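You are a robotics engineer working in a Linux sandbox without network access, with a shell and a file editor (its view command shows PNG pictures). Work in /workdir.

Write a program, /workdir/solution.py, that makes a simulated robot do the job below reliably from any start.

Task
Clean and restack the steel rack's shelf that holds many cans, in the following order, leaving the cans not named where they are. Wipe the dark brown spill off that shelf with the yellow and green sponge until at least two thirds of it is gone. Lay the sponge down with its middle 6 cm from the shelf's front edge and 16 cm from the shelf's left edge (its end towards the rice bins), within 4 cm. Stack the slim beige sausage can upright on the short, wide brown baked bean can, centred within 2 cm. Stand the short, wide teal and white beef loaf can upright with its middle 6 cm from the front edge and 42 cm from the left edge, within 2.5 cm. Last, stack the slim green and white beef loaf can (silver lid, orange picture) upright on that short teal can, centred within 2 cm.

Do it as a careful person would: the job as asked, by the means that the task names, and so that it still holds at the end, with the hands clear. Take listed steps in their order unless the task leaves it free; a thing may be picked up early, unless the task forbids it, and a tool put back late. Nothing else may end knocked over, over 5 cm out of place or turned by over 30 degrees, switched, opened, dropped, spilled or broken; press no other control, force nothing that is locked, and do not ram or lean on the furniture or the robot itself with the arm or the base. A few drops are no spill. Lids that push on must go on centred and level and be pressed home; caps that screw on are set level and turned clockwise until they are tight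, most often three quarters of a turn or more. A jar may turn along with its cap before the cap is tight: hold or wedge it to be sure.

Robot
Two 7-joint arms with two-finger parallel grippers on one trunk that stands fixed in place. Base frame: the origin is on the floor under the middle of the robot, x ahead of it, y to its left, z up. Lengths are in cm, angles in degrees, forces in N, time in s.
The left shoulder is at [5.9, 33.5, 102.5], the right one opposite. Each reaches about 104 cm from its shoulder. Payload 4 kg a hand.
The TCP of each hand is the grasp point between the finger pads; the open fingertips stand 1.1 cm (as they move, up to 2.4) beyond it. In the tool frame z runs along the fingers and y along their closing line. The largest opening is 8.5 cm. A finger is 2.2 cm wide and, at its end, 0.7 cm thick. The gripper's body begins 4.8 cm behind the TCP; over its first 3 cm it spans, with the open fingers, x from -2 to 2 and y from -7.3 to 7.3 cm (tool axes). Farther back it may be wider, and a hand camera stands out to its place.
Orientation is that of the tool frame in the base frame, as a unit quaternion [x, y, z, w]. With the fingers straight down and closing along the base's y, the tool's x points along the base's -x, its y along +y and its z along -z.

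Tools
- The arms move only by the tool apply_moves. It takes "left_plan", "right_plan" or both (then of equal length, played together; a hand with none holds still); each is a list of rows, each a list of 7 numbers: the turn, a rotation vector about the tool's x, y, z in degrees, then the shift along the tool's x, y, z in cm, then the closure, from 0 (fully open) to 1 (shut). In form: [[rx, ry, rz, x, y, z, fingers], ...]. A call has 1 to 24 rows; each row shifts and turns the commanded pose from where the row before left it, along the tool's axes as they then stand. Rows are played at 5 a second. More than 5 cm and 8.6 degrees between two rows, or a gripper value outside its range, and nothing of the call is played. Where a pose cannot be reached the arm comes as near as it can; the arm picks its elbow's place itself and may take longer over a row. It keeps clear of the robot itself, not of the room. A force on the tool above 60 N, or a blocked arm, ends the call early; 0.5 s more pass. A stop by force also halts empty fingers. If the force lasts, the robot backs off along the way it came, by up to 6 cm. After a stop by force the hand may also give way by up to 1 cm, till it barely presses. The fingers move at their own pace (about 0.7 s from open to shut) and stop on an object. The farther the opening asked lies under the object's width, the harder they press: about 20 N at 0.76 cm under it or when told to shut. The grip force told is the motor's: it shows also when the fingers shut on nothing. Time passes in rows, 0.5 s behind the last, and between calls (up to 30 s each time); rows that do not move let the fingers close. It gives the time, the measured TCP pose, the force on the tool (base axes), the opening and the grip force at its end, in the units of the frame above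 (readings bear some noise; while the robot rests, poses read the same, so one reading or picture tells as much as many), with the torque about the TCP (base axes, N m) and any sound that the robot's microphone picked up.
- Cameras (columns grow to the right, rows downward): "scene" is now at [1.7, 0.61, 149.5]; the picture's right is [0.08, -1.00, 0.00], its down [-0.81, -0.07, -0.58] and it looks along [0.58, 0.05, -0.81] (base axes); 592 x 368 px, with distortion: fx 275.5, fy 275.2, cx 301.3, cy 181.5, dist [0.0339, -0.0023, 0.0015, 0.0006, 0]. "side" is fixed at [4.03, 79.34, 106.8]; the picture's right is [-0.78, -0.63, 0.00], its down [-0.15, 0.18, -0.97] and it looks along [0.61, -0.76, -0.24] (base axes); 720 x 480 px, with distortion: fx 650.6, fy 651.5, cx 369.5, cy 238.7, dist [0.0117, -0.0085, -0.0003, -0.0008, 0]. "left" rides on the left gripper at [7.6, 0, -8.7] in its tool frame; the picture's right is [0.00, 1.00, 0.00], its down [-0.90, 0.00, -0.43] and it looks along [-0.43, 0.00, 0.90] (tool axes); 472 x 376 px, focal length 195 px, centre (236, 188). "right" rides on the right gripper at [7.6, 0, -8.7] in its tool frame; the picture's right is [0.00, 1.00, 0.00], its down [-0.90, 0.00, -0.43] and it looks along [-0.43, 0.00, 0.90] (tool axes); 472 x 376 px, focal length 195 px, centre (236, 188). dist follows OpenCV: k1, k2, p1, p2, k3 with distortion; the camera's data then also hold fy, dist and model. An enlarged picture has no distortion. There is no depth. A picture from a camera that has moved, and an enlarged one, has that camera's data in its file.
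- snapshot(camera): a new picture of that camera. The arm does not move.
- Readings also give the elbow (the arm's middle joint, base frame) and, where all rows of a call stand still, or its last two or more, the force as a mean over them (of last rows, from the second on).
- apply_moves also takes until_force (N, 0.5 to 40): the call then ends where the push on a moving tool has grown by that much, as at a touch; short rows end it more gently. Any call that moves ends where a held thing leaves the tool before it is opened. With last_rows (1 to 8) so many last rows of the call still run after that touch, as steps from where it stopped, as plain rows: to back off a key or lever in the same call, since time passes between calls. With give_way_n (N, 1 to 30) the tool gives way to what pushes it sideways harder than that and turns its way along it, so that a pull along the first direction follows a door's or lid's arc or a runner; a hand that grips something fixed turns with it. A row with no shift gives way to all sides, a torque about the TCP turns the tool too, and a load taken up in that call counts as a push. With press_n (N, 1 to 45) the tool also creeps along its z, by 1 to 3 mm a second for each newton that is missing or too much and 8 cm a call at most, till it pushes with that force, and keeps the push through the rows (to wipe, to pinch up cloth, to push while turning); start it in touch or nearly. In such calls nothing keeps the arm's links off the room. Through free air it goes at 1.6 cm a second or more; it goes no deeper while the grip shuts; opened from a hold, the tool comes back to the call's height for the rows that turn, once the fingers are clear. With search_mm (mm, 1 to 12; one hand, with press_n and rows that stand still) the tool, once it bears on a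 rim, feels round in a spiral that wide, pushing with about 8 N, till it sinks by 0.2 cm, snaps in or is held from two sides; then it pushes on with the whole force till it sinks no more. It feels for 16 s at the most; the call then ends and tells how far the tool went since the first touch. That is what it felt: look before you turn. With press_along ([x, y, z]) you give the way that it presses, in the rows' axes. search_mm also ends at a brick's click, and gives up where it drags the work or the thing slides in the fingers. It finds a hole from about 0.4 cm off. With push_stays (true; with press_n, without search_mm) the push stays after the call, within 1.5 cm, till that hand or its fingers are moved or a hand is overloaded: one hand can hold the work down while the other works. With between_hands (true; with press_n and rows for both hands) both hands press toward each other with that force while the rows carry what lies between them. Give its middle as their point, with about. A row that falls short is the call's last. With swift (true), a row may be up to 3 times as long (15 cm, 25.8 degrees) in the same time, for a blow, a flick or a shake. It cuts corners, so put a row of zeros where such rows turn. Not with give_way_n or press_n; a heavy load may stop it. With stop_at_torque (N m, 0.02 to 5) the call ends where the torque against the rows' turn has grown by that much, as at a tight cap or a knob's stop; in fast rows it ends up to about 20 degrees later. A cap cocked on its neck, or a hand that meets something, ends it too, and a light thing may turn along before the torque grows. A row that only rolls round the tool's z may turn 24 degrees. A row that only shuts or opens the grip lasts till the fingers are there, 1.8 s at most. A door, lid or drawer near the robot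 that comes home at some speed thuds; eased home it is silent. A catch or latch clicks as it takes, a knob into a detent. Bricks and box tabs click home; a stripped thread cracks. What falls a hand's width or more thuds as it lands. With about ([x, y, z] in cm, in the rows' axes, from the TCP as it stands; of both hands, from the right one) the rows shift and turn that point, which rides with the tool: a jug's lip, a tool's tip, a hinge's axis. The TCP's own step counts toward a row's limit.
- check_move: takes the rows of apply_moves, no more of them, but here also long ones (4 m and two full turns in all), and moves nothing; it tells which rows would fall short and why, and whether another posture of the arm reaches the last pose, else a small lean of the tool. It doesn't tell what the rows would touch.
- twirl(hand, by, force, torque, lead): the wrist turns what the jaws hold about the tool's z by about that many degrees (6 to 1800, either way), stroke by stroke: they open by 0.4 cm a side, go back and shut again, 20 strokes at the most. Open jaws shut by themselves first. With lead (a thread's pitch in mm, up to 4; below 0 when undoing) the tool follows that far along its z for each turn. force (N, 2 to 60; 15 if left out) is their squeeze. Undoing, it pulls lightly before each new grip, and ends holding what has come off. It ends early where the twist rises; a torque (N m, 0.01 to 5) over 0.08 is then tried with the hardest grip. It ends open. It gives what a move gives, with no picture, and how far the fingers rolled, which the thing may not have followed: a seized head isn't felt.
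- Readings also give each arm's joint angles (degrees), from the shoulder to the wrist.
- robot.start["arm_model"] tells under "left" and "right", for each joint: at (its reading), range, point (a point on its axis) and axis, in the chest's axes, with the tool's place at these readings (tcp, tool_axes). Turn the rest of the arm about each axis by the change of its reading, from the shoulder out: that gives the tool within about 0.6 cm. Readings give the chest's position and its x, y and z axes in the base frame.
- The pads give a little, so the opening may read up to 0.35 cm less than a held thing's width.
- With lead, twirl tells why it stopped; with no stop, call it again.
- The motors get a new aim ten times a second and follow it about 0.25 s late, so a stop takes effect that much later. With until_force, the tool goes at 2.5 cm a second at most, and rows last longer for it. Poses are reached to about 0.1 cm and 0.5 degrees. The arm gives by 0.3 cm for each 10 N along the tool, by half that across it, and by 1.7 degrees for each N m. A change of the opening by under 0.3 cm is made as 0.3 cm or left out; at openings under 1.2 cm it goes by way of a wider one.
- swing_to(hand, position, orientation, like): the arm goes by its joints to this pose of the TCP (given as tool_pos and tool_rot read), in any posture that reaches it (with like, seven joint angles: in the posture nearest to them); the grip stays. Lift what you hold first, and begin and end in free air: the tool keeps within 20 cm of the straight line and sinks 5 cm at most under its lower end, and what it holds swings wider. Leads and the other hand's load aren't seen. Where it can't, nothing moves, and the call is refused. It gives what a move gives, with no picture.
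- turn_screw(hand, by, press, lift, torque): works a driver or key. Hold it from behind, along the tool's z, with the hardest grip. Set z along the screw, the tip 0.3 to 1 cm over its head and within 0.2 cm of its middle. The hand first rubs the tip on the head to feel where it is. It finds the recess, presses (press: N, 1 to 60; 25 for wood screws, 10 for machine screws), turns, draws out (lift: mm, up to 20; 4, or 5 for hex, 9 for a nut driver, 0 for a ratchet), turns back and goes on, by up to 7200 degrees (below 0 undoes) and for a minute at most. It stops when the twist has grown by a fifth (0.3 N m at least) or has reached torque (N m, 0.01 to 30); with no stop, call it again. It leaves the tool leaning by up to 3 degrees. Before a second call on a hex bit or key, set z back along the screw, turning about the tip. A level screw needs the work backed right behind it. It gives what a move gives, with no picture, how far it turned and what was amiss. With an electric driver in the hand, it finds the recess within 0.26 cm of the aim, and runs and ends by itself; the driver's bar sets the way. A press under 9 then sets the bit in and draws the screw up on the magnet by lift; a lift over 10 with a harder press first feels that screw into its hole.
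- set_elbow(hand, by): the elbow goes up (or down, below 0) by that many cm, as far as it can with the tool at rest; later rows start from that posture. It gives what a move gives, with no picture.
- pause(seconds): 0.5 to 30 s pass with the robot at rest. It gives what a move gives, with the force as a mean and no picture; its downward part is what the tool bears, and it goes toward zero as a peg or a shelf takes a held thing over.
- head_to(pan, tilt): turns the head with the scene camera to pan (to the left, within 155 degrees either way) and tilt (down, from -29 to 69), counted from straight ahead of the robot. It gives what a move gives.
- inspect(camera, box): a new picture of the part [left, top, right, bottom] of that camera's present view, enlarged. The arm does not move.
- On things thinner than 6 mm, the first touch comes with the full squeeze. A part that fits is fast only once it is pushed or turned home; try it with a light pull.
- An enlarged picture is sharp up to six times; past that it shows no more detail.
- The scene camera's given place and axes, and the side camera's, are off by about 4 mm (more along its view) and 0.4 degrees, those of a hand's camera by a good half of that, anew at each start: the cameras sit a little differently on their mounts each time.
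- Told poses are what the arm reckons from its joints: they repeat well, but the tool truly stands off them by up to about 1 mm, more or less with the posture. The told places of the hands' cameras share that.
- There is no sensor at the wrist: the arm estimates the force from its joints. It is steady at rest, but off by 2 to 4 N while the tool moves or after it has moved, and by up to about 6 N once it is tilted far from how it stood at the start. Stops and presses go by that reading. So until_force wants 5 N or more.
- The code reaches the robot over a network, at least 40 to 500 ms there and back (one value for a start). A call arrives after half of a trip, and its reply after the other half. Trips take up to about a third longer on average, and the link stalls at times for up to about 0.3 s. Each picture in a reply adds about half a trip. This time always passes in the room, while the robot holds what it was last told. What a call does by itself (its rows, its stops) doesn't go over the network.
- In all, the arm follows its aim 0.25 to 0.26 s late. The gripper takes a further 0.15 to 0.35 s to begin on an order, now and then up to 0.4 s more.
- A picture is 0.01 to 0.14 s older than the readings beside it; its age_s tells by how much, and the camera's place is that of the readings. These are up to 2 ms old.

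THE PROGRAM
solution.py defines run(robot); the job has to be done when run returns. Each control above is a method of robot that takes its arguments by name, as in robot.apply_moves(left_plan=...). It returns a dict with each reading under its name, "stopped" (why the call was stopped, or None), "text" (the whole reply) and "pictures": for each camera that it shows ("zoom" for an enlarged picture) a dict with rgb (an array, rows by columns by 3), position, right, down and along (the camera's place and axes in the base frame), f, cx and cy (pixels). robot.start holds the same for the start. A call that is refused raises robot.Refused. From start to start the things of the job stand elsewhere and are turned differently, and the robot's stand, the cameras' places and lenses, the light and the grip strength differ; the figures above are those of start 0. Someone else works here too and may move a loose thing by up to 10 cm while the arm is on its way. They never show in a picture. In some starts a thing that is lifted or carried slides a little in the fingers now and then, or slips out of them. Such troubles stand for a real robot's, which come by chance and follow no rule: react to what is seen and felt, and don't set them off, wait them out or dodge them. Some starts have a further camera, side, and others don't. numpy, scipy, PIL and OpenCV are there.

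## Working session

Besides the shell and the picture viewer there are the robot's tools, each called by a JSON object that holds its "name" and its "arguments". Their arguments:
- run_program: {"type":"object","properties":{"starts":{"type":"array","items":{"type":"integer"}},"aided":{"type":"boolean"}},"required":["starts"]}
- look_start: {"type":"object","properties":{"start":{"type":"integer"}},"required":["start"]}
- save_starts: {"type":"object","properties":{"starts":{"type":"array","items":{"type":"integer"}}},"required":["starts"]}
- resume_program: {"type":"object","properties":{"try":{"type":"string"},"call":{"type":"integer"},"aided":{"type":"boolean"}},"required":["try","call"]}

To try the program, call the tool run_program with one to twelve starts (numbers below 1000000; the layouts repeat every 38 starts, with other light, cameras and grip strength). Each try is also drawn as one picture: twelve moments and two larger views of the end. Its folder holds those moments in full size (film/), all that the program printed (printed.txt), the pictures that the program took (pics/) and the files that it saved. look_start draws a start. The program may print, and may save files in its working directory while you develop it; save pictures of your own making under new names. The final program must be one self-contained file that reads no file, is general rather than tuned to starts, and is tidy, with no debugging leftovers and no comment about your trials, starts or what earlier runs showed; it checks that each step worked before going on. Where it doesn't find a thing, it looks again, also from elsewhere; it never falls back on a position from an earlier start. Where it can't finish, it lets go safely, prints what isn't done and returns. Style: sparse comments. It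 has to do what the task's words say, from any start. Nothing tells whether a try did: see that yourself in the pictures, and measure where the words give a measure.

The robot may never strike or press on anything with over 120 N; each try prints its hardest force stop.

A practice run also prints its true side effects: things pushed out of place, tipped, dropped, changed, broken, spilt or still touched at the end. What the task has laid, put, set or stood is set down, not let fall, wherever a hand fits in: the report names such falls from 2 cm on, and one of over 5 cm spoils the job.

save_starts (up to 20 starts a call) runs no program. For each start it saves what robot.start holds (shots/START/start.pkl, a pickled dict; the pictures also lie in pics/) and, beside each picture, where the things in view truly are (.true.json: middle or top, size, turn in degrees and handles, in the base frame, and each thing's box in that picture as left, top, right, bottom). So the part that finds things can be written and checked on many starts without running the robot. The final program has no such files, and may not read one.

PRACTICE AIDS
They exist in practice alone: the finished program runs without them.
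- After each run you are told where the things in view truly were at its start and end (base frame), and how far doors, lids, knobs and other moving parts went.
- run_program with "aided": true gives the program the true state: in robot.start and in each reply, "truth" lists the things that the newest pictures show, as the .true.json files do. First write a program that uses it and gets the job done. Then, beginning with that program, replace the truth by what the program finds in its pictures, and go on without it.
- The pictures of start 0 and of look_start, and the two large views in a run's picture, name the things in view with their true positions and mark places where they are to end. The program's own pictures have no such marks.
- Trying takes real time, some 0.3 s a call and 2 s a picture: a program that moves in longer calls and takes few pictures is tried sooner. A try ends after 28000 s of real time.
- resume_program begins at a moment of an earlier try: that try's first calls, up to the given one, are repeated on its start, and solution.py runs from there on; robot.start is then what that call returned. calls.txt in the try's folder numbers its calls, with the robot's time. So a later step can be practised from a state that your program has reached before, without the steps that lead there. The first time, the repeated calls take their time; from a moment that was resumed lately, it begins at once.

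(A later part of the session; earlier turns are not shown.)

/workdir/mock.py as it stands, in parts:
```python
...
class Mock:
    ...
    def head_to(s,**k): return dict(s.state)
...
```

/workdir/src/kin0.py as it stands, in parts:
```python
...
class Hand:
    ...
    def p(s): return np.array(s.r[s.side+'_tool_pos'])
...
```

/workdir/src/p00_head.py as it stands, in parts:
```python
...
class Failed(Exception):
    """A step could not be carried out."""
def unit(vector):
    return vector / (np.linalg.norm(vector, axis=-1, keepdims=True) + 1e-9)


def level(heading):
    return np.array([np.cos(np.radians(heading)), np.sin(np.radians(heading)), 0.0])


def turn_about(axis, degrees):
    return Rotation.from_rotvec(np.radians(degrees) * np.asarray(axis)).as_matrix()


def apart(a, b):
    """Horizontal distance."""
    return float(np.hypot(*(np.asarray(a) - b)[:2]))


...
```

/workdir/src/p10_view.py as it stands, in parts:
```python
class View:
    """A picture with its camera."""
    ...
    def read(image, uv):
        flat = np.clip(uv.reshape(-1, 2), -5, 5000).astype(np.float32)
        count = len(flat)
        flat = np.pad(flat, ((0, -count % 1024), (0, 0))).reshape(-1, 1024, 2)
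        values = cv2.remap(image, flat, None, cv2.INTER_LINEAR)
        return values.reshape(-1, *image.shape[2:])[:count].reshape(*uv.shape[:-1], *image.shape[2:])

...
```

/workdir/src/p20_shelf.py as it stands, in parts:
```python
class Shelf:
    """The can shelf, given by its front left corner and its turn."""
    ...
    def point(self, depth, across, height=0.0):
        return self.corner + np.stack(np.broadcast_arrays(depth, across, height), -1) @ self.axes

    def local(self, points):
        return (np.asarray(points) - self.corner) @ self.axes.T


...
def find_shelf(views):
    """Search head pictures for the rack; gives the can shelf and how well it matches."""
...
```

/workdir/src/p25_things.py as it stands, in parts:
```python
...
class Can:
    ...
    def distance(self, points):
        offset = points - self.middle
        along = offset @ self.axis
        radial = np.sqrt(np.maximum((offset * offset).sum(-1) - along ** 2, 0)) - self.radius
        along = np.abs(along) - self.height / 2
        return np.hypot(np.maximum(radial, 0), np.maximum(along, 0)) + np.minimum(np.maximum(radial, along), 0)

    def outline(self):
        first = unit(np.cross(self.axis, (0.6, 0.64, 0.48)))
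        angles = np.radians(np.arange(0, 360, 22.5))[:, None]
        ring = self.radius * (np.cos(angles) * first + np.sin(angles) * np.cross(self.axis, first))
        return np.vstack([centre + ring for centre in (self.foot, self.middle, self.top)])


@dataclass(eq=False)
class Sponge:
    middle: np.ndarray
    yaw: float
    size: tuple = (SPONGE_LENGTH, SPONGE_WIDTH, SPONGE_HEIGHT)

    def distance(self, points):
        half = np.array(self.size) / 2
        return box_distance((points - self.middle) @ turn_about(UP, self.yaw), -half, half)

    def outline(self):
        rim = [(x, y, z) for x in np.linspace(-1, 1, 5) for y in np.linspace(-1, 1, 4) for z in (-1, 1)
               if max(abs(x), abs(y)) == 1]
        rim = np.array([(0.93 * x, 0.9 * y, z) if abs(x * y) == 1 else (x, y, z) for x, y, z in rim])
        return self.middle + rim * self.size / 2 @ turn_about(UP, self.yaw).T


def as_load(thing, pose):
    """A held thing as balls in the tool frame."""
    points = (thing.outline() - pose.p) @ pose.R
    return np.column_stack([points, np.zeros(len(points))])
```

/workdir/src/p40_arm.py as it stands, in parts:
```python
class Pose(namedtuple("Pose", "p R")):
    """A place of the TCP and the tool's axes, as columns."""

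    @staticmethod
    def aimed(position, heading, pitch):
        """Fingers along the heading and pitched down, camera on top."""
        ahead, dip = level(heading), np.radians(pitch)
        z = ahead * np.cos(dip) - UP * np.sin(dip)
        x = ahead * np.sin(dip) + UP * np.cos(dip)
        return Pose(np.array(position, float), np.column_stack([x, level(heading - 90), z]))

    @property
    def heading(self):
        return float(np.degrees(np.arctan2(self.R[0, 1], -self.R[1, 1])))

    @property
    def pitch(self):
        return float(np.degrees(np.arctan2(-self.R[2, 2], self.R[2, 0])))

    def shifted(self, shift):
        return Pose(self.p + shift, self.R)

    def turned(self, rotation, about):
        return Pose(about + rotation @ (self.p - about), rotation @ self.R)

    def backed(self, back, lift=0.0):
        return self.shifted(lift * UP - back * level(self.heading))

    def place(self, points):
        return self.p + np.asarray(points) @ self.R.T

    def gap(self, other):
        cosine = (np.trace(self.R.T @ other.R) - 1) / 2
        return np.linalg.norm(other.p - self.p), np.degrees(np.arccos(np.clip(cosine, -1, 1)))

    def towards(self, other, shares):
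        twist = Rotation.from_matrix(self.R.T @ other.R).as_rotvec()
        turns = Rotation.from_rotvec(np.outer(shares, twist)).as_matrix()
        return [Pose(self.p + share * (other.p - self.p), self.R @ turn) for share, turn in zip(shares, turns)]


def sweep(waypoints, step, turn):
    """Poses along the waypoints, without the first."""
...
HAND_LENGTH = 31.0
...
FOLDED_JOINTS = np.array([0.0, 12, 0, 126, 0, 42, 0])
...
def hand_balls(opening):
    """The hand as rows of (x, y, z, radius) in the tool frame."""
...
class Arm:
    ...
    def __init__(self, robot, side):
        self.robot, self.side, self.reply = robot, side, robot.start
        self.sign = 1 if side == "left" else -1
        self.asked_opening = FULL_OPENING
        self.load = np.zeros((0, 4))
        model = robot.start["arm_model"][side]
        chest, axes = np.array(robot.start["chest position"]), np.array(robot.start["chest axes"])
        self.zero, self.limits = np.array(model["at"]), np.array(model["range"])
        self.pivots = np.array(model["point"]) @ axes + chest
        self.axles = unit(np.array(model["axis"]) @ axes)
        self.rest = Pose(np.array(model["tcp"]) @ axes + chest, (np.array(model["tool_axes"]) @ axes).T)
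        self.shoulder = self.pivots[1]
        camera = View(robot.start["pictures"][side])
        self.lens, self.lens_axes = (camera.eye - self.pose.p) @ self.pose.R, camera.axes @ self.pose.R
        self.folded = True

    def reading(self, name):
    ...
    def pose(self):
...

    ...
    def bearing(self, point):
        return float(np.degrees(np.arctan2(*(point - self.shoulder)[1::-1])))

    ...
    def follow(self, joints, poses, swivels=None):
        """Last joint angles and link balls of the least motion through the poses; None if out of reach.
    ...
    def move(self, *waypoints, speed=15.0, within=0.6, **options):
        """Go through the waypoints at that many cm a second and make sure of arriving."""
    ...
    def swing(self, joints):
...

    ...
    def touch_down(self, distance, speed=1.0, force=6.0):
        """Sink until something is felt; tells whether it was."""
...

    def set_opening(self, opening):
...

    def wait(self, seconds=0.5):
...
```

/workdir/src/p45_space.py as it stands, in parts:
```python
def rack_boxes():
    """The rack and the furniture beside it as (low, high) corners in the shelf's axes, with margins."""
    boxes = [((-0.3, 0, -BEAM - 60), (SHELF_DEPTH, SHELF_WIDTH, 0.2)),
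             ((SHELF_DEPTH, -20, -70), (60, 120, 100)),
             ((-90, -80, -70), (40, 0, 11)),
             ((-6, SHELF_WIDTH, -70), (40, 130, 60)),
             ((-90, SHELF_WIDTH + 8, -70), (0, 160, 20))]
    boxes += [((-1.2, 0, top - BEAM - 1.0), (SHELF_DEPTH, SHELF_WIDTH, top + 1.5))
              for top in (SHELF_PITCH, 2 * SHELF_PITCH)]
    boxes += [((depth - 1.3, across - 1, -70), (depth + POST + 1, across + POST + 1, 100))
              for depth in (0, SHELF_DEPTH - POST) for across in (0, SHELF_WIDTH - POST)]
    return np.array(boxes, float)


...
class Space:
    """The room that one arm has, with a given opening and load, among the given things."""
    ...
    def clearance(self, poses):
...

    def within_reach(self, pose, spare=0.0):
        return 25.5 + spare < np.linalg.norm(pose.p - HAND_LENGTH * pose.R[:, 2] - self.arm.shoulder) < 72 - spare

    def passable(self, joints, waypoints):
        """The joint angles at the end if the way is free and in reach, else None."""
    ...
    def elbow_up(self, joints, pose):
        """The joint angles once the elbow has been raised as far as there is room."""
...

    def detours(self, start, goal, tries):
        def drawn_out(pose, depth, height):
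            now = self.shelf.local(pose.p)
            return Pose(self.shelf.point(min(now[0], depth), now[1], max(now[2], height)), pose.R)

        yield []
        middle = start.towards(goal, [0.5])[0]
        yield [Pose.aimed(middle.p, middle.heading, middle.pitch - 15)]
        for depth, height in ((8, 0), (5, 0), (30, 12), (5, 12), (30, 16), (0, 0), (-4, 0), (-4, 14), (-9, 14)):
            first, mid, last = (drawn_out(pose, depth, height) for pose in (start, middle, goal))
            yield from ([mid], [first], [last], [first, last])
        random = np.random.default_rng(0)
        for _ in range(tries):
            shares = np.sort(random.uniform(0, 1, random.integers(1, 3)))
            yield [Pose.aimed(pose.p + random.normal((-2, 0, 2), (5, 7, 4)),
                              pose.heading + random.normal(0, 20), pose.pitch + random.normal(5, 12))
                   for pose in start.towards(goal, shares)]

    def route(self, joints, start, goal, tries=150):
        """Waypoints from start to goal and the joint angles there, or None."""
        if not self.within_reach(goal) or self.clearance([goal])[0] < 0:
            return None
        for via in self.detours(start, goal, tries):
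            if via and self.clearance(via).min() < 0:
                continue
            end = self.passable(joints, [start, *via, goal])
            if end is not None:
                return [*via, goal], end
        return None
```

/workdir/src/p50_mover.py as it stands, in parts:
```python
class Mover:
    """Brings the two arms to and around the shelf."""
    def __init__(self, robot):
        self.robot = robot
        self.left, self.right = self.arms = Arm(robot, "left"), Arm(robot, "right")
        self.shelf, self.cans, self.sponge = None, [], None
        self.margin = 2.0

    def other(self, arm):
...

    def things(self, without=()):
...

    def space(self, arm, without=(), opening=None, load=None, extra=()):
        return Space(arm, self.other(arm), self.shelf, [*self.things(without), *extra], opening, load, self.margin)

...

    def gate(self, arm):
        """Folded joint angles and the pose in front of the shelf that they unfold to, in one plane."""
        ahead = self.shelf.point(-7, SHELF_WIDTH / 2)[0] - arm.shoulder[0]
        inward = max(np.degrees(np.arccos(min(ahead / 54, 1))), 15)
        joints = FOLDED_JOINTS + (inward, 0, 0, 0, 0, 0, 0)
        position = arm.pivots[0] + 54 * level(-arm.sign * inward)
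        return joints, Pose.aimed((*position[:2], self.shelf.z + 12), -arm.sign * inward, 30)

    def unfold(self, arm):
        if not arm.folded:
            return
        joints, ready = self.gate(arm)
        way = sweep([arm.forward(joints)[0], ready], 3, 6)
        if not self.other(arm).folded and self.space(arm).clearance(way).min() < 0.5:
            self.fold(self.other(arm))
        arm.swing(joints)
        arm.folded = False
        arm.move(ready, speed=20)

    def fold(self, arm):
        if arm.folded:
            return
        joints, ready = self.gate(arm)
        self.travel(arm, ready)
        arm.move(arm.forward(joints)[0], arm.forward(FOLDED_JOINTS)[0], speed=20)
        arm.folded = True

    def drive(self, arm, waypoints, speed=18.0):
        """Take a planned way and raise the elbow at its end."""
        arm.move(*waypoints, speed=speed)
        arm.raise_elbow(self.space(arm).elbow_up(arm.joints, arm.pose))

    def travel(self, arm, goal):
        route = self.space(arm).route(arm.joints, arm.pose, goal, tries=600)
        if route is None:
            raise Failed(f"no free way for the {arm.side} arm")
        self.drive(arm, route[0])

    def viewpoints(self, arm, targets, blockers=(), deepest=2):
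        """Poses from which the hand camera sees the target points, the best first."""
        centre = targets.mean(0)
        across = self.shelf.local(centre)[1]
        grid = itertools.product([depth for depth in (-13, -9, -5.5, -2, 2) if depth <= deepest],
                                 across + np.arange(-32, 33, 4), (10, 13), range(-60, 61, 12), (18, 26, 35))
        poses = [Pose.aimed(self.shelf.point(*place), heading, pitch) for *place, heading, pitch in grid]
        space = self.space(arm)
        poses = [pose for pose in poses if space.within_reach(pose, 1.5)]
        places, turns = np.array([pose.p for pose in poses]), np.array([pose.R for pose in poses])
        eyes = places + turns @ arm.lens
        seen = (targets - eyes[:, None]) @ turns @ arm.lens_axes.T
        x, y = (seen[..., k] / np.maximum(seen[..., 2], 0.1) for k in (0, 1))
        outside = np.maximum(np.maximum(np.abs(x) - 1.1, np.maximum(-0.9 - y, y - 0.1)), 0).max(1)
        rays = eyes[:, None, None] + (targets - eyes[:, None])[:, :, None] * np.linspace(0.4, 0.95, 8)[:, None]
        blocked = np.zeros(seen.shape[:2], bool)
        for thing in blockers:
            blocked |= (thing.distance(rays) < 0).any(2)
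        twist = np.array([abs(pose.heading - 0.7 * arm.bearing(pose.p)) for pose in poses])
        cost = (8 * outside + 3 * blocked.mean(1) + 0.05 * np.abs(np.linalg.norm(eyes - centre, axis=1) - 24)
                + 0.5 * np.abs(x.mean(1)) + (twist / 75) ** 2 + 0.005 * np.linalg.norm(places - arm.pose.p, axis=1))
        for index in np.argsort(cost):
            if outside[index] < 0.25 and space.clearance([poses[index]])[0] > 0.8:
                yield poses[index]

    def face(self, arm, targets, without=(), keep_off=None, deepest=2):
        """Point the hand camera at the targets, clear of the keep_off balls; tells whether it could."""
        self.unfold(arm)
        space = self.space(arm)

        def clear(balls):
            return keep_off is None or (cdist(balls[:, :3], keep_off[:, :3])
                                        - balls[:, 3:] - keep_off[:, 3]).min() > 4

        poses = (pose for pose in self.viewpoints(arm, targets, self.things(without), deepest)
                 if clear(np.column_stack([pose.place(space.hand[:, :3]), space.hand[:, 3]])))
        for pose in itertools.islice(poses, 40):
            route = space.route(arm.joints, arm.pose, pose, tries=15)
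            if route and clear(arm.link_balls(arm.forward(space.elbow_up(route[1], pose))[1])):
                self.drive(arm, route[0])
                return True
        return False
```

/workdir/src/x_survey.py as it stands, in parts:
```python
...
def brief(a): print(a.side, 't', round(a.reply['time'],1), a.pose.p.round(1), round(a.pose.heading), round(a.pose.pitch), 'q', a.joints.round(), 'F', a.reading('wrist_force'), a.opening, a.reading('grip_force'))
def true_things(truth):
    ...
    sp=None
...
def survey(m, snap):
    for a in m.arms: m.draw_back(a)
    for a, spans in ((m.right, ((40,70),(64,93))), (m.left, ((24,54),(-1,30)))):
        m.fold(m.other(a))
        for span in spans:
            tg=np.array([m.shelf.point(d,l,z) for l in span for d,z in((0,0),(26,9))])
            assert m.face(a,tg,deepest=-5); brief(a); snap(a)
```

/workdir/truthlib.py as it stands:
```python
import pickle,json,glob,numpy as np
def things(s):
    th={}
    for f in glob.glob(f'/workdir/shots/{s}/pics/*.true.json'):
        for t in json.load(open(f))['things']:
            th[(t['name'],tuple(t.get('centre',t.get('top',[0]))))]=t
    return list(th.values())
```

```bash
cd /workdir; cat > src/p55_transfer.py <<'E'

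Transfer = namedtuple("Transfer", "opening approach grasp carry down away")

LIFT = 1.5


def side_grasps(mover, arm, can):
    """Ways to take a standing can, the roomiest first, as (opening, standoff, grasp)."""
    natural, found = 0.7 * arm.bearing(can.middle), []
    for opening in {FULL_OPENING, min(2 * can.radius + 1.8, FULL_OPENING)}:
        space = mover.space(arm, [can], opening)
        for heading, pitch, below in itertools.product(range(-66, 67, 6), (14, 20, 26, 34), (3.8, 2.8, 1.9)):
            grasp = Pose.aimed(can.top - below * UP, heading, pitch)
            standoff = next(filter(space.within_reach, (grasp.backed(8, 2), grasp.backed(5.5, 3))), None)
            if standoff is None or not space.within_reach(grasp):
                continue
            if (can.distance(grasp.place(space.hand[:, :3])) - space.hand[:, 3]).min() < 0.35:
                continue
            room = space.clearance(standoff.towards(grasp, np.linspace(0, 1, 5))).min()
            cost = (1.5 * np.exp(-room / 0.6) + ((heading - natural) / 70) ** 2 + abs(pitch - 20) / 60
                    - 0.2 * below - 0.2 * opening)
            if room > 0:
                found.append((cost, opening, standoff, grasp))
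    return [entry[1:] for entry in sorted(found, key=lambda entry: entry[0])]


def plan_landing(mover, arm, joints, start, held, foot, without):
    """How to bring a can, held as it is at start, upright onto foot: (carry, down, away) or None."""
    tilt = np.cross(held.axis, UP)
    righting = turn_about(unit(tilt), np.degrees(np.arctan2(np.linalg.norm(tilt), held.axis[2])))
    there = start.turned(righting, held.foot).shifted(foot - held.foot)
    landed = Can(foot + UP * held.height / 2, held.radius, held.height)
    loaded = mover.space(arm, without, 2 * held.radius, as_load(held, start))
    empty = mover.space(arm, without, FULL_OPENING, np.zeros((0, 4)))
    natural, found = 0.7 * arm.bearing(foot), []
    for turn in range(-120, 121, 8):
        down = there.turned(turn_about(UP, turn), foot)
        away = down.backed(held.radius + 4.5)
        if empty.within_reach(down) and empty.within_reach(away):
            room = min(empty.clearance([down, away]).min(), loaded.clearance([down.shifted(LIFT * UP)])[0])
            if room > 0:
                cost = np.exp(-room / 0.6) + ((down.heading - natural) / 70) ** 2 + abs(turn) / 400
                found.append((cost, down, away))
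    empty.things.append(landed)
    for _, down, away in sorted(found, key=lambda entry: entry[0])[:4]:
        hover = down.shifted(LIFT * UP)
        route = loaded.route(joints, start, hover, tries=30)
        if route and empty.passable(route[1], [down, away]) is not None:
            return route[0], down, away
    return None


def plan_transfer(mover, arm, can, foot):
    for opening, standoff, grasp in side_grasps(mover, arm, can)[:60]:
        route = mover.space(arm, opening=opening).route(arm.joints, arm.pose, standoff, tries=15)
        if route is None:
            continue
        space, lifted = mover.space(arm, [can], opening), grasp.shifted(LIFT * UP)
        joints = space.passable(space.elbow_up(route[1], standoff), [standoff, grasp, lifted])
        if joints is None:
            continue
        held = Can(can.middle + LIFT * UP, can.radius, can.height)
        landing = plan_landing(mover, arm, joints, lifted, held, foot, [can])
        if landing:
            return Transfer(opening, route[0], grasp, *landing)
    return None


def swept_balls(arm, waypoints):
    """The room that an arm needs along a way."""
    poses, hand = sweep([arm.pose, *waypoints], 3, 6), hand_balls(FULL_OPENING)
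    balls = [np.column_stack([pose.place(hand[:, :3]), hand[:, 3]]) for pose in poses]
    followed = arm.follow(arm.joints, poses)
    return np.vstack(balls + ([followed[1]] if followed else []))

E
python3 - <<'E'
s=open('/workdir/src/p45_space.py').read()
s=s.replace('''        for depth, height in ((8, 0), (5, 0), (30, 12)''','''        upper = self.shelf.local([start.p, goal.p])[:, 2].max()
        for depth, height in ((30, upper), (8, upper), (5, upper), (30, 12)''')
open('/workdir/src/p45_space.py','w').write(s)
E
cat > src/x_cans.py <<'E'
def cans_job(m, snap, place_truth=None):
    def get(n): return [c for c in m.cans if c.name.startswith(n)][0]
    for name, arm, base in (('sausage', m.right, 'baked'), ('family', m.right, None), ('small', m.left, 'family')):
        obs = m.other(arm)
        foot = lambda: get(base).top if base else m.shelf.point(*TEAL_PLACE)
        m.fold(obs); m.unfold(arm)
        for k in range(3):
            can = get(name); p0 = can.middle.copy()
            t = time.time(); plan = plan_transfer(m, arm, can, foot()); assert plan
            print(name, 'plan %.1fs' % (time.time()-t), plan.opening, len(plan.approach), round(plan.grasp.heading), round(plan.grasp.pitch), round(plan.grasp.p[2]-m.shelf.z,1), len(plan.carry), round(plan.down.heading))
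            arm.asked_opening = plan.opening
            m.drive(arm, plan.approach)
            if base and k == 0:
                b = get(base); tg = np.vstack([b.outline()[::4], b.top+11*UP])
                ok = m.face(obs, tg, [b], swept_balls(arm, [plan.grasp, *plan.carry, plan.down, plan.away])); print('observer', ok, arm.folded); brief(obs); snap(obs)
            snap(arm, 'standoff')
            if apart(get(name).middle, p0) < 0.5: break
            print('MOVED', name, p0, get(name).middle)
        arm.move(plan.grasp, speed=8, within=0.2); snap(arm, 'around')
        arm.set_opening(0); brief(arm)
        try:
            arm.move(plan.grasp.shifted(LIFT*UP), speed=5); snap(arm, 'lifted', name)
            arm.move(*plan.carry, speed=10); brief(arm); snap(arm, 'hover', name)
        except Stopped as e:
            print('STOPPED', e); brief(arm); print(arm.reply['text'][-300:]); snap(arm, 'lost', name); arm.wait(2); snap(arm, 'lost', name); return
        if base: snap(obs, 'obs hover')
        felt = arm.touch_down(LIFT+(0.5 if not place_truth else 0)); print(felt, arm.pose.p[2]-plan.down.p[2]); brief(arm)
        if base: snap(obs, 'obs touch')
        arm.set_opening(FULL_OPENING)
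        if place_truth: get(name).middle = foot()+UP*can.height/2
        arm.move(plan.away, speed=8); snap(arm, 'away')
        if base: snap(obs, 'obs away')
E
cat > t_plan.py <<'E'
import sys,time
from mock import *
for f in ('p00_head','p10_view','p20_shelf','p25_things','p40_arm','p45_space','p50_mover','p55_transfer','x_survey','x_cans'): exec(open(f'src/{f}.py').read())
np.set_printoptions(precision=0,suppress=True,linewidth=200)
def all_things(s,sh):
    cans,sp=true_things(things(s)); cans=[c for c in cans if c.name[:3] in('sau','bak','fam','sma')]
    for d,l in ((17.3,41.4),(23.4,35),(22.9,19.1),(24.1,46),(16.7,6.5),(23.6,73.2),(23.3,10.9)): cans.append(Can(sh.point(d,l,4.4),2.7,8.8))
    cans.append(Can(sh.point(24.2,86.7,2.9),3.3,5.8)); return cans,sp
if __name__=='__main__':
  for s in map(int,sys.argv[1:]):
    R=Mock(s,globals()); top=[t for t in things(s) if t['name']=='rack can shelf'][0]['top']; m=Mover(R); m.shelf=Shelf(top[0]-15,top[1]+46)
    b=brief; brief=lambda a:0
    t=time.time(); survey(m,lambda a:0); m.margin=0; m.cans,_=all_things(s,m.shelf); m.sponge=Sponge(m.shelf.point(6,16,1.6),0); brief=b
    cans_job(m,lambda *a:0,True); print('==',s,time.time()-t,R.state['time'],R.calls)
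E
python3 t_plan.py 11 5 | sed 's/F \[.*//'
```

```text
sausage plan 0.5s 8.5 1 -24 20 5.0 2 8
observer True True
left t 56.0 [52.  1. 82.] -36 18 q [ 37.  63.   4. 137.   2. -92.  -3.] 
right t 62.0 [ 61. -20.  77.] -24 20 q [ 80.  86.  57. 116. -52. -17. -44.] 
right t 66.2 [ 66. -11.  86.] 8 20 q [ 63.  63.  47. 124.  -8. -54. -44.] 
False 0.00018151978262892499
right t 68.6 [ 66. -11.  85.] 8 20 q [ 62.  66.  46. 124. -10. -55. -44.] Traceback (most recent call last):
  File "/workdir/t_plan.py", line 14, in <module>
    cans_job(m,lambda *a:0,True); print('==',s,time.time()-t,R.state['time'],R.calls)
    ~~~~~~~~^^^^^^^^^^^^^^^^^^^^
  File "<string>", line 6, in cans_job
  File "<string>", line 48, in fold
  File "<string>", line 60, in travel
Failed: no free way for the left arm
```

```bash
cd /workdir; python3 - <<'E'
s=open('/workdir/src/p40_arm.py').read()
s=s.replace('''    def shifted(self''','''    @property
    def wrist(self):
        return self.p - HAND_LENGTH * self.R[:, 2]

    def shifted(self''')
s=s.replace('''    @property
    def heading(self''','''    @staticmethod
    def from_wrist(wrist, heading, pitch):
        pose = Pose.aimed(wrist, heading, pitch)
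        return pose.shifted(HAND_LENGTH * pose.R[:, 2])

    @property
    def heading(self''')
s=s.replace("        self.folded = True\n","")
open('/workdir/src/p40_arm.py','w').write(s)
s=open('/workdir/src/p45_space.py').read()
s=s.replace("pose.p - HAND_LENGTH * pose.R[:, 2] - self.arm.shoulder","pose.wrist - self.arm.shoulder")
a=s.index('    def detours('); b=s.index('    def route(')
s=s[:a]+'''    def arc(self, start, goal):
        """Poses between start and goal that take the wrist round the shoulder and turn the hand about it."""
        arm = self.arm
        ends = [(arm.bearing(pose.wrist), apart(pose.wrist, arm.shoulder), pose.wrist[2] - arm.shoulder[2],
                 pose.heading, pose.pitch) for pose in (start, goal)]
        count = int(np.abs(np.subtract(*ends)).max() / 22) + 3
        return [Pose.from_wrist(arm.shoulder + reach * level(bearing) + rise * UP, heading, pitch)
                for bearing, reach, rise, heading, pitch in np.linspace(*ends, count)[1:-1]]

    def detours(self, start, goal, tries):
        def drawn_out(pose, depth, height):
            now = self.shelf.local(pose.p)
            return Pose(self.shelf.point(min(now[0], depth), now[1], max(now[2], height)), pose.R)

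        yield []
        middle = start.towards(goal, [0.5])[0]
        upper = self.shelf.local([start.p, goal.p])[:, 2].max()
        for depth, height in ((30, upper), (8, upper), (5, upper), (30, 12), (5, 12), (30, 16), (0, 0), (-5, 13)):
            first, mid, last = (drawn_out(pose, depth, height) for pose in (start, middle, goal))
            yield from ([mid], [first], [last], [first, last])
        yield self.arc(start, goal)
        random = np.random.default_rng(0)
        for _ in range(tries):
            moved, turned = start.towards(goal, random.uniform(0, 1, 2))
            share = random.uniform(0, 1)
            angles = turned.heading + random.normal(0, 15), np.clip(turned.pitch + random.normal(0, 12), 8, 60)
            if share < 0.3:
                yield [Pose.aimed(moved.p + random.normal((-2, 0, 2), (5, 7, 4)), *angles)]
            else:
                wrist = start.wrist + random.uniform(0, 1) * (goal.wrist - start.wrist)
                via = Pose.from_wrist(wrist + random.normal((-2, 0, 0), 6), *angles)
                yield [*self.arc(start, via), via, *self.arc(via, goal)]

'''+s[b:]
open('/workdir/src/p45_space.py','w').write(s)
s=open('/workdir/src/p50_mover.py').read()
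a=s.index('    def gate('); b=s.index('    def drive(')
s=s[:a]+'''    def unfold(self, arm):
        """Roll the camera to the top, then raise the hand in the arm's own plane, short of the rack."""
        ahead = self.shelf.point(-7, SHELF_WIDTH / 2)[0] - arm.shoulder[0]
        inward = max(np.degrees(np.arccos(min(ahead / 54, 1))), 15)
        position = arm.pivots[0] + 54 * level(-arm.sign * inward)
        arm.swing(FOLDED_JOINTS + (inward, 0, 0, 0, 0, 0, 0))
        arm.move(Pose.aimed((*position[:2], self.shelf.z + 13), -arm.sign * inward, 30), speed=20)

    def park(self, arm):
        """Turn the hand outwards, away from the rack and from the other arm."""
        goal = Pose.from_wrist(arm.shoulder + (29, -arm.sign * 3, 6), arm.sign * 88, 14)
        if arm.pose.gap(goal)[0] < 2:
            return
        route = self.space(arm).route(arm.joints, arm.pose, goal, tries=1500)
        if route is None:
            raise Failed(f"no free way for the {arm.side} arm")
        self.drive(arm, route[0])

'''+s[b:]
a=s.index('    def travel('); b=s.index('    def viewpoints(')
s=s[:a]+'''    def unpark(self, arm):
        if abs(arm.pose.heading) < 80:
            return
        for heading, across in ((10, 22), (25, 26), (10, 30), (45, 16), (55, 10)):
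            place = self.shelf.local(arm.shoulder)[1] + arm.sign * across
            goal = Pose.aimed(self.shelf.point(-6, place, 12), arm.sign * heading, 24)
            route = self.space(arm).route(arm.joints, arm.pose, goal, tries=400)
            if route:
                self.drive(arm, route[0])
                return
        raise Failed(f"no free way for the {arm.side} arm")

'''+s[b:]
s=s.replace("        self.unfold(arm)\n        space = self.space(arm)\n\n        def clear","        self.unpark(arm)\n        space = self.space(arm)\n\n        def clear")
s=s.replace('''        self.margin = 2.0
''','''        self.surveyed = False
''').replace('''    def space(self, arm, without=(), opening=None, load=None, extra=()):
        return Space(arm, self.other(arm), self.shelf, [*self.things(without), *extra], opening, load, self.margin)''','''    def space(self, arm, without=(), opening=None, load=None):
        if self.surveyed:
            return Space(arm, self.other(arm), self.shelf, self.things(without), opening, load)
        unseen = Block(self.shelf.point(SHELF_DEPTH / 2, SHELF_WIDTH / 2, 5), self.shelf.yaw,
                       (SHELF_DEPTH, SHELF_WIDTH, 10))
        return Space(arm, self.other(arm), self.shelf, [unseen], margin=2.0)''')
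open('/workdir/src/p50_mover.py','w').write(s)
E
sed -i 's/class Sponge:/class Block:/' src/p25_things.py; sed -i 's/Sponge(/Block(/g' src/x_survey.py t_plan.py
sed -i 's/        m.fold(m.other(a))/        if a is m.left: m.park(m.right)\n        m.unfold(a)/' src/x_survey.py
sed -i 's/m.fold(obs); m.unfold(arm)/m.park(obs); m.unpark(arm)/; s/, arm.folded//' src/x_cans.py; sed -i 's/m.margin=0/m.surveyed=True/' t_plan.py
python3 t_plan.py 11 5 | sed 's/F \[.*//'
python3 - <<'E'
import pickle,numpy as np
d=pickle.load(open('/workdir/shots/0/start.pkl','rb'))['pictures']
def ray(c,u,v): r=c['along']+c['right']*(u-c['cx'])/c['f']+c['down']*(v-c['cy'])/c['f']; return c['position'],r/np.linalg.norm(r)
def tri(*rs):
    A=sum(np.eye(3)-np.outer(r,r) for o,r in rs); b=sum((np.eye(3)-np.outer(r,r))@o for o,r in rs); return np.linalg.solve(A,b)
print('table corner',tri(ray(d['scene'],512,219),ray(d['side'],632,228)))
E
```

```text
table corner [ 44.70686401 -58.04669934  77.06216705]Traceback (most recent call last):
  File "/workdir/t_plan.py", line 13, in <module>
    t=time.time(); survey(m,lambda a:0); m.surveyed=True; m.cans,_=all_things(s,m.shelf); m.sponge=Block(m.shelf.point(6,16,1.6),0); brief=b
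                   ~~~~~~^^^^^^^^^^^^^^
  File "<string>", line 15, in survey
  File "<string>", line 44, in park
Failed: no free way for the right arm
```

```bash
cd /workdir; sed -i 's/((-6, SHELF_WIDTH, -70), (40, 130, 60))/((-1, SHELF_WIDTH, -70), (40, 130, 60))/' src/p45_space.py; python3 t_plan.py 11 5 | sed 's/F \[.*//'
```

```text
sausage plan 0.4s 8.5 1 -24 20 5.0 2 8Traceback (most recent call last):
  File "/workdir/t_plan.py", line 14, in <module>
    cans_job(m,lambda *a:0,True); print('==',s,time.time()-t,R.state['time'],R.calls)
    ~~~~~~~~^^^^^^^^^^^^^^^^^^^^
  File "<string>", line 15, in cans_job
  File "<string>", line 91, in face
  File "<string>", line 62, in unpark
Failed: no free way for the left arm
```

```bash
cd /workdir; python3 - <<'E'
s=open('/workdir/src/p45_space.py').read()
a=s.index('        yield []\n'); b=s.index('        random = np.random')
s=s[:a]+'''        if max(abs(start.heading), abs(goal.heading)) < 80:
            yield []
            middle = start.towards(goal, [0.5])[0]
            upper = self.shelf.local([start.p, goal.p])[:, 2].max()
            for depth, height in ((30, upper), (8, upper), (5, upper), (30, 12), (5, 12), (30, 16), (0, 0), (-5, 13)):
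                first, mid, last = (drawn_out(pose, depth, height) for pose in (start, middle, goal))
                yield from ([mid], [first], [last], [first, last])
        yield self.arc(start, goal)
        sign = self.arm.sign
        for back, inward, (rise, pitch) in itertools.product((0, 5), (10, 25, 40, 52), ((-2, 28), (2, 40))):
            tucked = Pose.from_wrist(self.arm.shoulder + 27.5 * level(-sign * inward) + rise * UP, sign * 40, pitch)
            first, last = (pose.backed(back * (abs(pose.heading) < 80), back / 2) for pose in (start, goal))
            yield [first, *self.arc(first, tucked), tucked, *self.arc(tucked, last), last]
'''+s[b:]
open('/workdir/src/p45_space.py','w').write(s)
s=open('/workdir/src/p50_mover.py').read()
a=s.index('    def unpark('); b=s.index('    def viewpoints(')
s=s[:a]+s[b:]
s=s.replace("        self.unpark(arm)\n","")
open('/workdir/src/p50_mover.py','w').write(s)
E
sed -i 's/; m.unpark(arm)//' src/x_cans.py;  python3 t_plan.py 11 5 | sed 's/F \[.*//'
```

```text
sausage plan 0.5s 8.5 8 -24 20 5.0 2 8
observer True
left t 44.6 [52.  1. 82.] -48 18 q [ 28.  63.   9. 134.  25. -91.  -0.] 
right t 47.8 [ 61. -20.  77.] -24 20 q [ 46.  67.   7. 115. -66. -64.  -4.] 
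right t 52.0 [ 66. -11.  86.] 8 20 q [ 36.  53.   8. 123. -21. -63.  -5.] 
False 0.0002858798670501983
right t 54.4 [ 66. -11.  85.] 8 20 q [ 36.  55.   8. 123. -21. -65.  -6.] 
family plan 0.2s 8.5 1 0 20 4.0 2 24
right t 71.8 [ 65. -27.  76.] 0 20 q [ 20.  70.  10. 128. -12. -85. -14.] 
right t 78.2 [56.  8. 78.] 24 20 q [ 47.  66.  -5. 116. -26. -74.   3.] 
False 0.00011878488385264063
right t 80.6 [56.  8. 76.] 24 20 q [ 47.  68.  -5. 115. -26. -75.   3.] 
small plan 0.5s 8.5 10 -12 20 5.0 2 -4
observer True
right t 104.6 [52. -8. 82.] 48 18 q [  8.  64.   2. 137.  39. -89.  12.] 
left t 107.8 [67. 20. 77.] -12 20 q [ 19.  67.   8. 123.  -1. -80.  -8.] 
left t 111.8 [56.  8. 86.] -4 20 q [ 46.  52.  -2. 132. -43. -74.  -1.] 
False 0.0003241599937098272
left t 114.2 [56.  8. 85.] -4 20 q [ 46.  55.  -2. 131. -42. -75.  -3.] 
== 11 2.8552448749542236 117.20000000000064 47
sausage plan 0.4s 8.5 9 -24 20 5.0 2 8
observer True
left t 50.2 [72.  2. 82.] -36 18 q [ 16.  62.  -3. 104.  20. -58.  -2.] 
right t 53.4 [ 81. -20.  77.] -24 20 q [ 30.  72.   4.  80. -66. -52.  25.] 
right t 57.2 [ 86. -10.  86.] 8 20 q [ 19.  61.  -2.  85. -20. -38.  14.] 
False 0.00022057565062993945
right t 59.6 [ 86. -10.  85.] 8 20 q [ 19.  63.  -3.  84. -19. -39.  13.] 
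family plan 0.2s 8.5 1 0 20 4.0 2 16
right t 74.6 [ 85. -27.  76.] 0 20 q [  7.  71.  -1.  90.  -9. -51.   4.] 
right t 80.4 [76.  8. 78.] 16 20 q [ 34.  71.  -6.  83. -29. -48.  18.] 
False 0.00010569436571472579
right t 82.8 [76.  8. 76.] 16 20 q [ 34.  73.  -6.  82. -28. -49.  18.] 
small plan 0.4s 8.5 10 -12 20 5.0 2 -12
observer True
right t 105.6 [65. -4. 82.] 48 18 q [  6.  61.  -6. 114.  39. -65.   1.] 
left t 108.8 [87. 20. 77.] -12 20 q [  9.  71.   1.  84.   6. -45.  -4.] 
left t 112.8 [76.  8. 86.] -12 20 q [ 26.  55.   2. 104. -15. -49.   3.] 
False 0.00012311626414884813
left t 115.2 [76.  8. 85.] -12 20 q [ 26.  57.   2. 104. -14. -51.   3.] 
== 5 2.67820405960083 118.20000000000067 48
```

```bash
cd /workdir; cat > src/x_run1.py <<'E'
def run(robot):
    np.set_printoptions(precision=2, suppress=True, linewidth=200)
    m = Mover(robot); rec = []; known = {}
    top = [t for t in robot.start['truth'] if t['name']=='rack can shelf'][0]['top']
    def note(truth):
        cans, sp = true_things(truth)
        for c in cans:
            key = c.name if 'brine' not in c.name else c.name+str(c.middle[1] > top[1]+13)
            if key in known:
                if np.linalg.norm(known[key].middle-c.middle) > 0.3: print('      changed', key, known[key].middle, c.middle)
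                known[key].middle = c.middle
            else: known[key] = c
        m.cans = list(known.values())
        if sp:
            if m.sponge and apart(sp.middle, m.sponge.middle) > .3: print('      changed sponge', m.sponge.middle, sp.middle)
            m.sponge = sp
    def snap(a, tag='', name=None):
        r = robot.snapshot(camera=a.side); note(r['truth'])
        rec.append(dict(pic=r['pictures'][a.side], truth=r['truth'], side=a.side, tag=tag, balls=np.vstack([b.balls() for b in m.arms]), poses={b.side: (b.pose.p, b.pose.R, b.opening) for b in m.arms}))
        if name:
            for t in r['truth']:
                if t['name'].startswith(name): print('   in hand', tag, (np.array(t['centre'])-a.pose.p)@a.pose.R, 'tilt', t.get('tilt'), a.opening)
    try:
        robot.head_to(pan=0, tilt=44)
        r = robot.snapshot(camera='scene'); note(r['truth']); rec.append(dict(pic=r['pictures']['scene'], truth=r['truth'], side='scene', tag=''))
        m.shelf, sc = find_shelf([View(r['pictures']['scene']), View(robot.start['pictures']['scene'])]); print(m.shelf.corner, m.shelf.yaw, sc)
        survey(m, snap)
        m.shelf = Shelf(top[0]-15, top[1]+46); m.surveyed = True
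        cans_job(m, snap)
    finally:
        pickle.dump(dict(rec=rec, top=top), open('rec.pkl', 'wb'))
        print('\n'*1500)
E
cd src; cat p00* p10* p20* p25* p40* p45* p50* p55* x_survey.py x_cans.py x_run1.py > ../solution.py
```

```text
(no output)
```

{"name": "run_program", "arguments": {"starts": [11,5,3], "aided": true}}

```text
start 11: the program crashed; ended at 23 s after 8 calls; force stops 0; side effects: sponge was laid on the spill, not wiped over it; picture: runs/007_start11/film.png
truly, at the start (base frame, cm): sponge middle [56.2, 36.1, 73.8]; rack can shelf top [65.1, 4.0, 72.2], turned -90.0 degrees; sausage can middle [61.3, -19.8, 76.6], turned -54.0 degrees; baked bean can middle [65.9, -11.1, 75.9], turned -91.0 degrees; family size beef loaf can middle [64.6, -26.7, 76.1], turned -116.0 degrees; small beef loaf can middle [67.0, 19.5, 76.6], turned -82.0 degrees; tomato mackerel can middle [71.6, 0.8, 110.8], turned -85.0 degrees; radio volume knob middle [62.1, 17.8, 143.8], turned to 0.0 degrees (shut 0.0, open 270.0); radio tuning knob middle [62.1, 13.1, 143.8], turned to 0.0 degrees (shut 0.0, open 270.0); instant noodle cup middle [67.0, -20.5, 142.3], turned -88.0 degrees; instant noodle cup middle [67.0, -10.0, 142.3], turned -98.0 degrees; green pea can middle [67.4, 8.6, 76.6], turned -61.0 degrees; instant noodle cup middle [67.0, -31.0, 142.3], turned -78.0 degrees; soy sauce sardine can middle [73.5, 15.0, 76.6], turned -53.0 degrees
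truly, at the end (base frame, cm): sponge middle [56.2, 36.1, 73.8]; rack can shelf top [65.1, 4.0, 72.2], turned -90.0 degrees; sausage can middle [61.3, -19.8, 76.6], turned -54.0 degrees; baked bean can middle [65.9, -11.1, 75.9], turned -91.0 degrees; family size beef loaf can middle [64.6, -26.7, 76.1], turned -116.0 degrees; small beef loaf can middle [67.0, 19.5, 76.6], turned -82.0 degrees; green pea can middle [67.4, 8.6, 76.6], turned -61.0 degrees; brine sardine can middle [74.2, 4.0, 76.6], turned -49.0 degrees; tomato sardine can middle [66.8, 43.5, 76.6], turned 21.0 degrees; mixed pea can middle [73.7, -23.2, 76.6], turned -68.0 degrees; cane vinegar pouch middle [52.8, -3.6, 47.5], turned -90.0 degrees; soy sauce sardine can middle [73.5, 15.0, 76.6], turned -53.0 degrees; soy sauce pouch middle [53.0, -13.2, 47.7], turned -90.0 degrees; brine sardine can middle [73.0, 30.9, 76.6], turned -41.0 degrees; white vinegar pouch middle [57.9, -4.1, 47.7], turned -90.0 degrees; chilli sardine can middle [73.4, 39.1, 76.6], turned -83.0 degrees
truly, parts that move: radio volume knob turns from 0 (shut) to 270 (open) degrees: 0 at the start, 0 to 0 on the way, 0 at the end; radio tuning knob turns from 0 (shut) to 270 (open) degrees: 0 at the start, 0 to 0 on the way, 0 at the end; red rice glass lid turns from 0 (shut) to 122 (open) degrees: -0 at the start, -0 to -0 on the way, -0 at the end
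[49.9 49.9 72.2] 0.25 0.40759329161287416
right t 22.7 [41.1 -5.  82.1] 0 26 q [ 90.  57.  20. 136. -68. -51. -18.] F [1.7 4.5 0.5] 8.51 0.1





























































































































































































































































































































































































































































































































































































































































































































































































































































































































































































































































































































































































































































































































































































































































































































































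Traceback (most recent call last):
  File "solution.py", line 835, in run
    survey(m, snap)
    ~~~~~~^^^^^^^^^
  File "solution.py", line 776, in survey
    assert m.face(a,tg,deepest=-5); brief(a); snap(a)
           ~~~~~~^^^^^^^^^^^^^^^^^
AssertionError

start 5: the program ran to its end; ended at 153 s after 80 calls; force stops 0; side effects: sponge was laid on the spill, not wiped over it; picture: runs/007_start5/film.png
truly, at the start (base frame, cm): sponge middle [75.6, 34.2, 73.8]; rack can shelf top [85.1, 4.0, 72.2], turned -90.0 degrees; sausage can middle [81.3, -19.8, 76.6], turned -54.0 degrees; baked bean can middle [86.0, -10.2, 75.9], turned -60.0 degrees; family size beef loaf can middle [84.6, -26.7, 76.1], turned -116.0 degrees; small beef loaf can middle [87.0, 19.5, 76.6], turned -82.0 degrees; scoop well glass lid middle [23.9, 71.3, 80.0], turned to -0.0 degrees (shut 0.0, open 122.0); red rice glass lid middle [64.0, 71.4, 80.0], turned to -0.0 degrees (shut 0.0, open 122.0); empty sticky rice well lid middle [23.9, 102.4, 89.9], turned to -0.0 degrees (shut 0.0, open 80.0)
truly, at the end (base frame, cm): sponge middle [75.6, 34.2, 73.8]; rack can shelf top [85.1, 4.0, 72.2], turned -90.0 degrees; sausage can middle [86.0, -10.2, 84.1], turned -22.0 degrees; baked bean can middle [86.1, -10.2, 75.9], turned -60.0 degrees; family size beef loaf can middle [76.2, 8.0, 76.1], turned -100.0 degrees; small beef loaf can middle [76.2, 8.0, 84.4], turned -81.0 degrees; green pea can middle [87.4, 8.6, 76.6], turned -61.0 degrees; soy sauce sardine can middle [93.5, 15.0, 76.6], turned -53.0 degrees; brine sardine can middle [94.2, 4.0, 76.6], turned -49.0 degrees; brine sardine can middle [93.0, 30.9, 76.6], turned -41.0 degrees; mixed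 pea can middle [93.7, -23.2, 76.6], turned -68.0 degrees; tomato mackerel can middle [91.6, 0.8, 110.8], turned -85.0 degrees; cane vinegar pouch middle [72.8, -3.6, 47.5], turned -90.0 degrees; soy sauce pouch middle [73.0, -13.2, 47.7], turned -90.0 degrees; white vinegar pouch middle [77.9, -4.1, 47.7], turned -90.0 degrees; chilli sardine can middle [93.4, 39.1, 76.6], turned -83.0 degrees
truly, parts that move: scoop well glass lid turns from 0 (shut) to 122 (open) degrees: -0 at the start, -0 to -0 on the way, -0 at the end; red rice glass lid turns from 0 (shut) to 122 (open) degrees: -0 at the start, -0 to -0 on the way, -0 at the end; empty sticky rice well lid turns from 0 (shut) to 80 (open) degrees: -0 at the start, -0 to -0 on the way, -0 at the end
 -0.05000000000001137
right t 113.1 [76.2  8.  76.2] 16 20 q [ 37.  73.  -1.  82. -29. -47.  14.] F [ 6.5 -1.3  0. ] 6.91 31.8
      changed family size beef loaf can [76.2  8.  77.7] [76.2  8.  76.1]
small plan 0.5s 8.5 10 -12 20 5.0 2 -12
observer True
right t 137.1 [64.8 -4.  82.1] 48 18 q [  8.  61.  -3. 114.  39. -66.  -2.] F [ 4.3 -0.2 -0.6] 8.53 0.0
left t 141.8 [87.  19.5 77.3] -12 20 q [ 10.  71.   4.  84.   6. -45.  -7.] F [ 3.2  1.  -0.3] 5.27 31.2
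      changed small beef loaf can [87.  19.5 76.6] [86.9 19.5 78. ]
   in hand lifted [-0.65 -0.07  0.15] tilt 0 5.27
left t 146.0 [76.2  8.  86.4] -12 20 q [ 28.  55.   6. 104. -14. -49.   1.] F [ 4.3  0.9 -2.6] 5.27 31.3
      changed small beef loaf can [86.9 19.5 78. ] [76.2  8.  85.8]
   in hand hover [-0.62  0.04  0.21] tilt 1 5.27
True 0.10999999999998522
left t 149.3 [76.2  8.  85.1] -12 20 q [ 28.  57.   6. 103. -14. -50.   0.] F [3.5 2.2 0.1] 5.27 31.6
      changed small beef loaf can [76.2  8.  85.8] [76.2  8.  84.4]

start 3: the program ran to its end; ended at 159 s after 75 calls; force stops 0; side effects: sponge was laid on the spill, not wiped over it; picture: runs/007_start3/film.png
truly, at the start (base frame, cm): sponge middle [66.3, 41.0, 73.8]; rack can shelf top [75.1, 4.0, 72.2], turned -90.0 degrees; sausage can middle [71.3, -19.8, 76.6], turned -54.0 degrees; baked bean can middle [76.9, -7.3, 75.9], turned 53.0 degrees; family size beef loaf can middle [74.6, -26.7, 76.1], turned -116.0 degrees; small beef loaf can middle [75.2, 18.9, 76.6], turned -14.0 degrees; tomato mackerel can middle [81.6, 0.8, 110.8], turned -85.0 degrees; mixed pea can middle [83.7, -23.2, 76.6], turned -68.0 degrees; green pea can middle [77.4, 8.6, 76.6], turned -61.0 degrees; tomato sardine can middle [76.8, 43.5, 76.6], turned 21.0 degrees
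truly, at the end (base frame, cm): sponge middle [66.3, 41.0, 73.8]; rack can shelf top [75.1, 4.0, 72.2], turned -90.0 degrees; sausage can middle [76.8, -7.2, 84.1], turned -7.0 degrees; baked bean can middle [76.9, -7.3, 75.9], turned 53.0 degrees; family size beef loaf can middle [66.3, 7.9, 76.1], turned -100.0 degrees; small beef loaf can middle [66.2, 7.9, 84.4], turned -13.0 degrees; green pea can middle [77.4, 8.6, 76.6], turned -61.0 degrees; soy sauce sardine can middle [83.5, 15.0, 76.6], turned -53.0 degrees; brine sardine can middle [84.2, 4.0, 76.6], turned -49.0 degrees; brine sardine can middle [83.0, 30.9, 76.6], turned -41.0 degrees; tomato mackerel can middle [81.6, 0.8, 110.8], turned -85.0 degrees; mixed pea can middle [83.7, -23.2, 76.6], turned -68.0 degrees; cane vinegar pouch middle [62.8, -3.6, 47.5], turned -90.0 degrees; soy sauce pouch middle [63.0, -13.2, 47.7], turned -90.0 degrees; chilli sardine can middle [83.4, 39.1, 76.6], turned -83.0 degrees; white vinegar pouch middle [67.9, -4.1, 47.7], turned -90.0 degrees
truly, parts that move: red rice glass lid turns from 0 (shut) to 122 (open) degrees: -0 at the start, -0 to -0 on the way, -0 at the end; scoop well glass lid turns from 0 (shut) to 122 (open) degrees: -0 at the start, -0 to -0 on the way, -0 at the end
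09999999999976694
right t 114.3 [66.3  7.9 76.2] 16 20 q [ 44.  69.  -3.  98. -32. -61.  10.] F [-1.7 -3.8  1.6] 6.94 30.4
      changed family size beef loaf can [66.3  7.9 77.5] [66.3  7.9 76.1]
small plan 0.6s 8.5 10 -18 20 5.0 2 -18
observer True
right t 139.5 [54.4 -4.  82.3] 36 18 q [ 29.  63.   5. 136.  10. -92.  -1.] F [-1.9 -6.   3.7] 8.53 0.0
left t 145.4 [75.3 18.9 77.2] -18 20 q [  7.  67.   1. 107.  12. -64.  -2.] F [-0.7 -0.9 -0.9] 5.27 30.5
      changed small beef loaf can [75.2 18.9 76.6] [75.1 18.9 78. ]
   in hand lifted [-0.66  0.06  0.15] tilt 0 5.27
left t 150.0 [66.3  7.9 86.5] -18 20 q [ 24.  52.  -3. 122.  -9. -65.   4.] F [-0.4 -2.6 -4. ] 5.27 30.3
      changed small beef loaf can [75.1 18.9 78. ] [66.3  8.  85.8]
   in hand hover [-0.62 -0.09  0.22] tilt 0 5.27
True 0.009999999999990905
left t 153.9 [66.4  7.9 85. ] -18 20 q [ 24.  55.  -3. 122.  -8. -67.   3.] F [-1.1 -0.8 -0.2] 5.27 30.3
      changed small beef loaf can [66.3  8.  85.8] [66.3  7.9 84.4]
```

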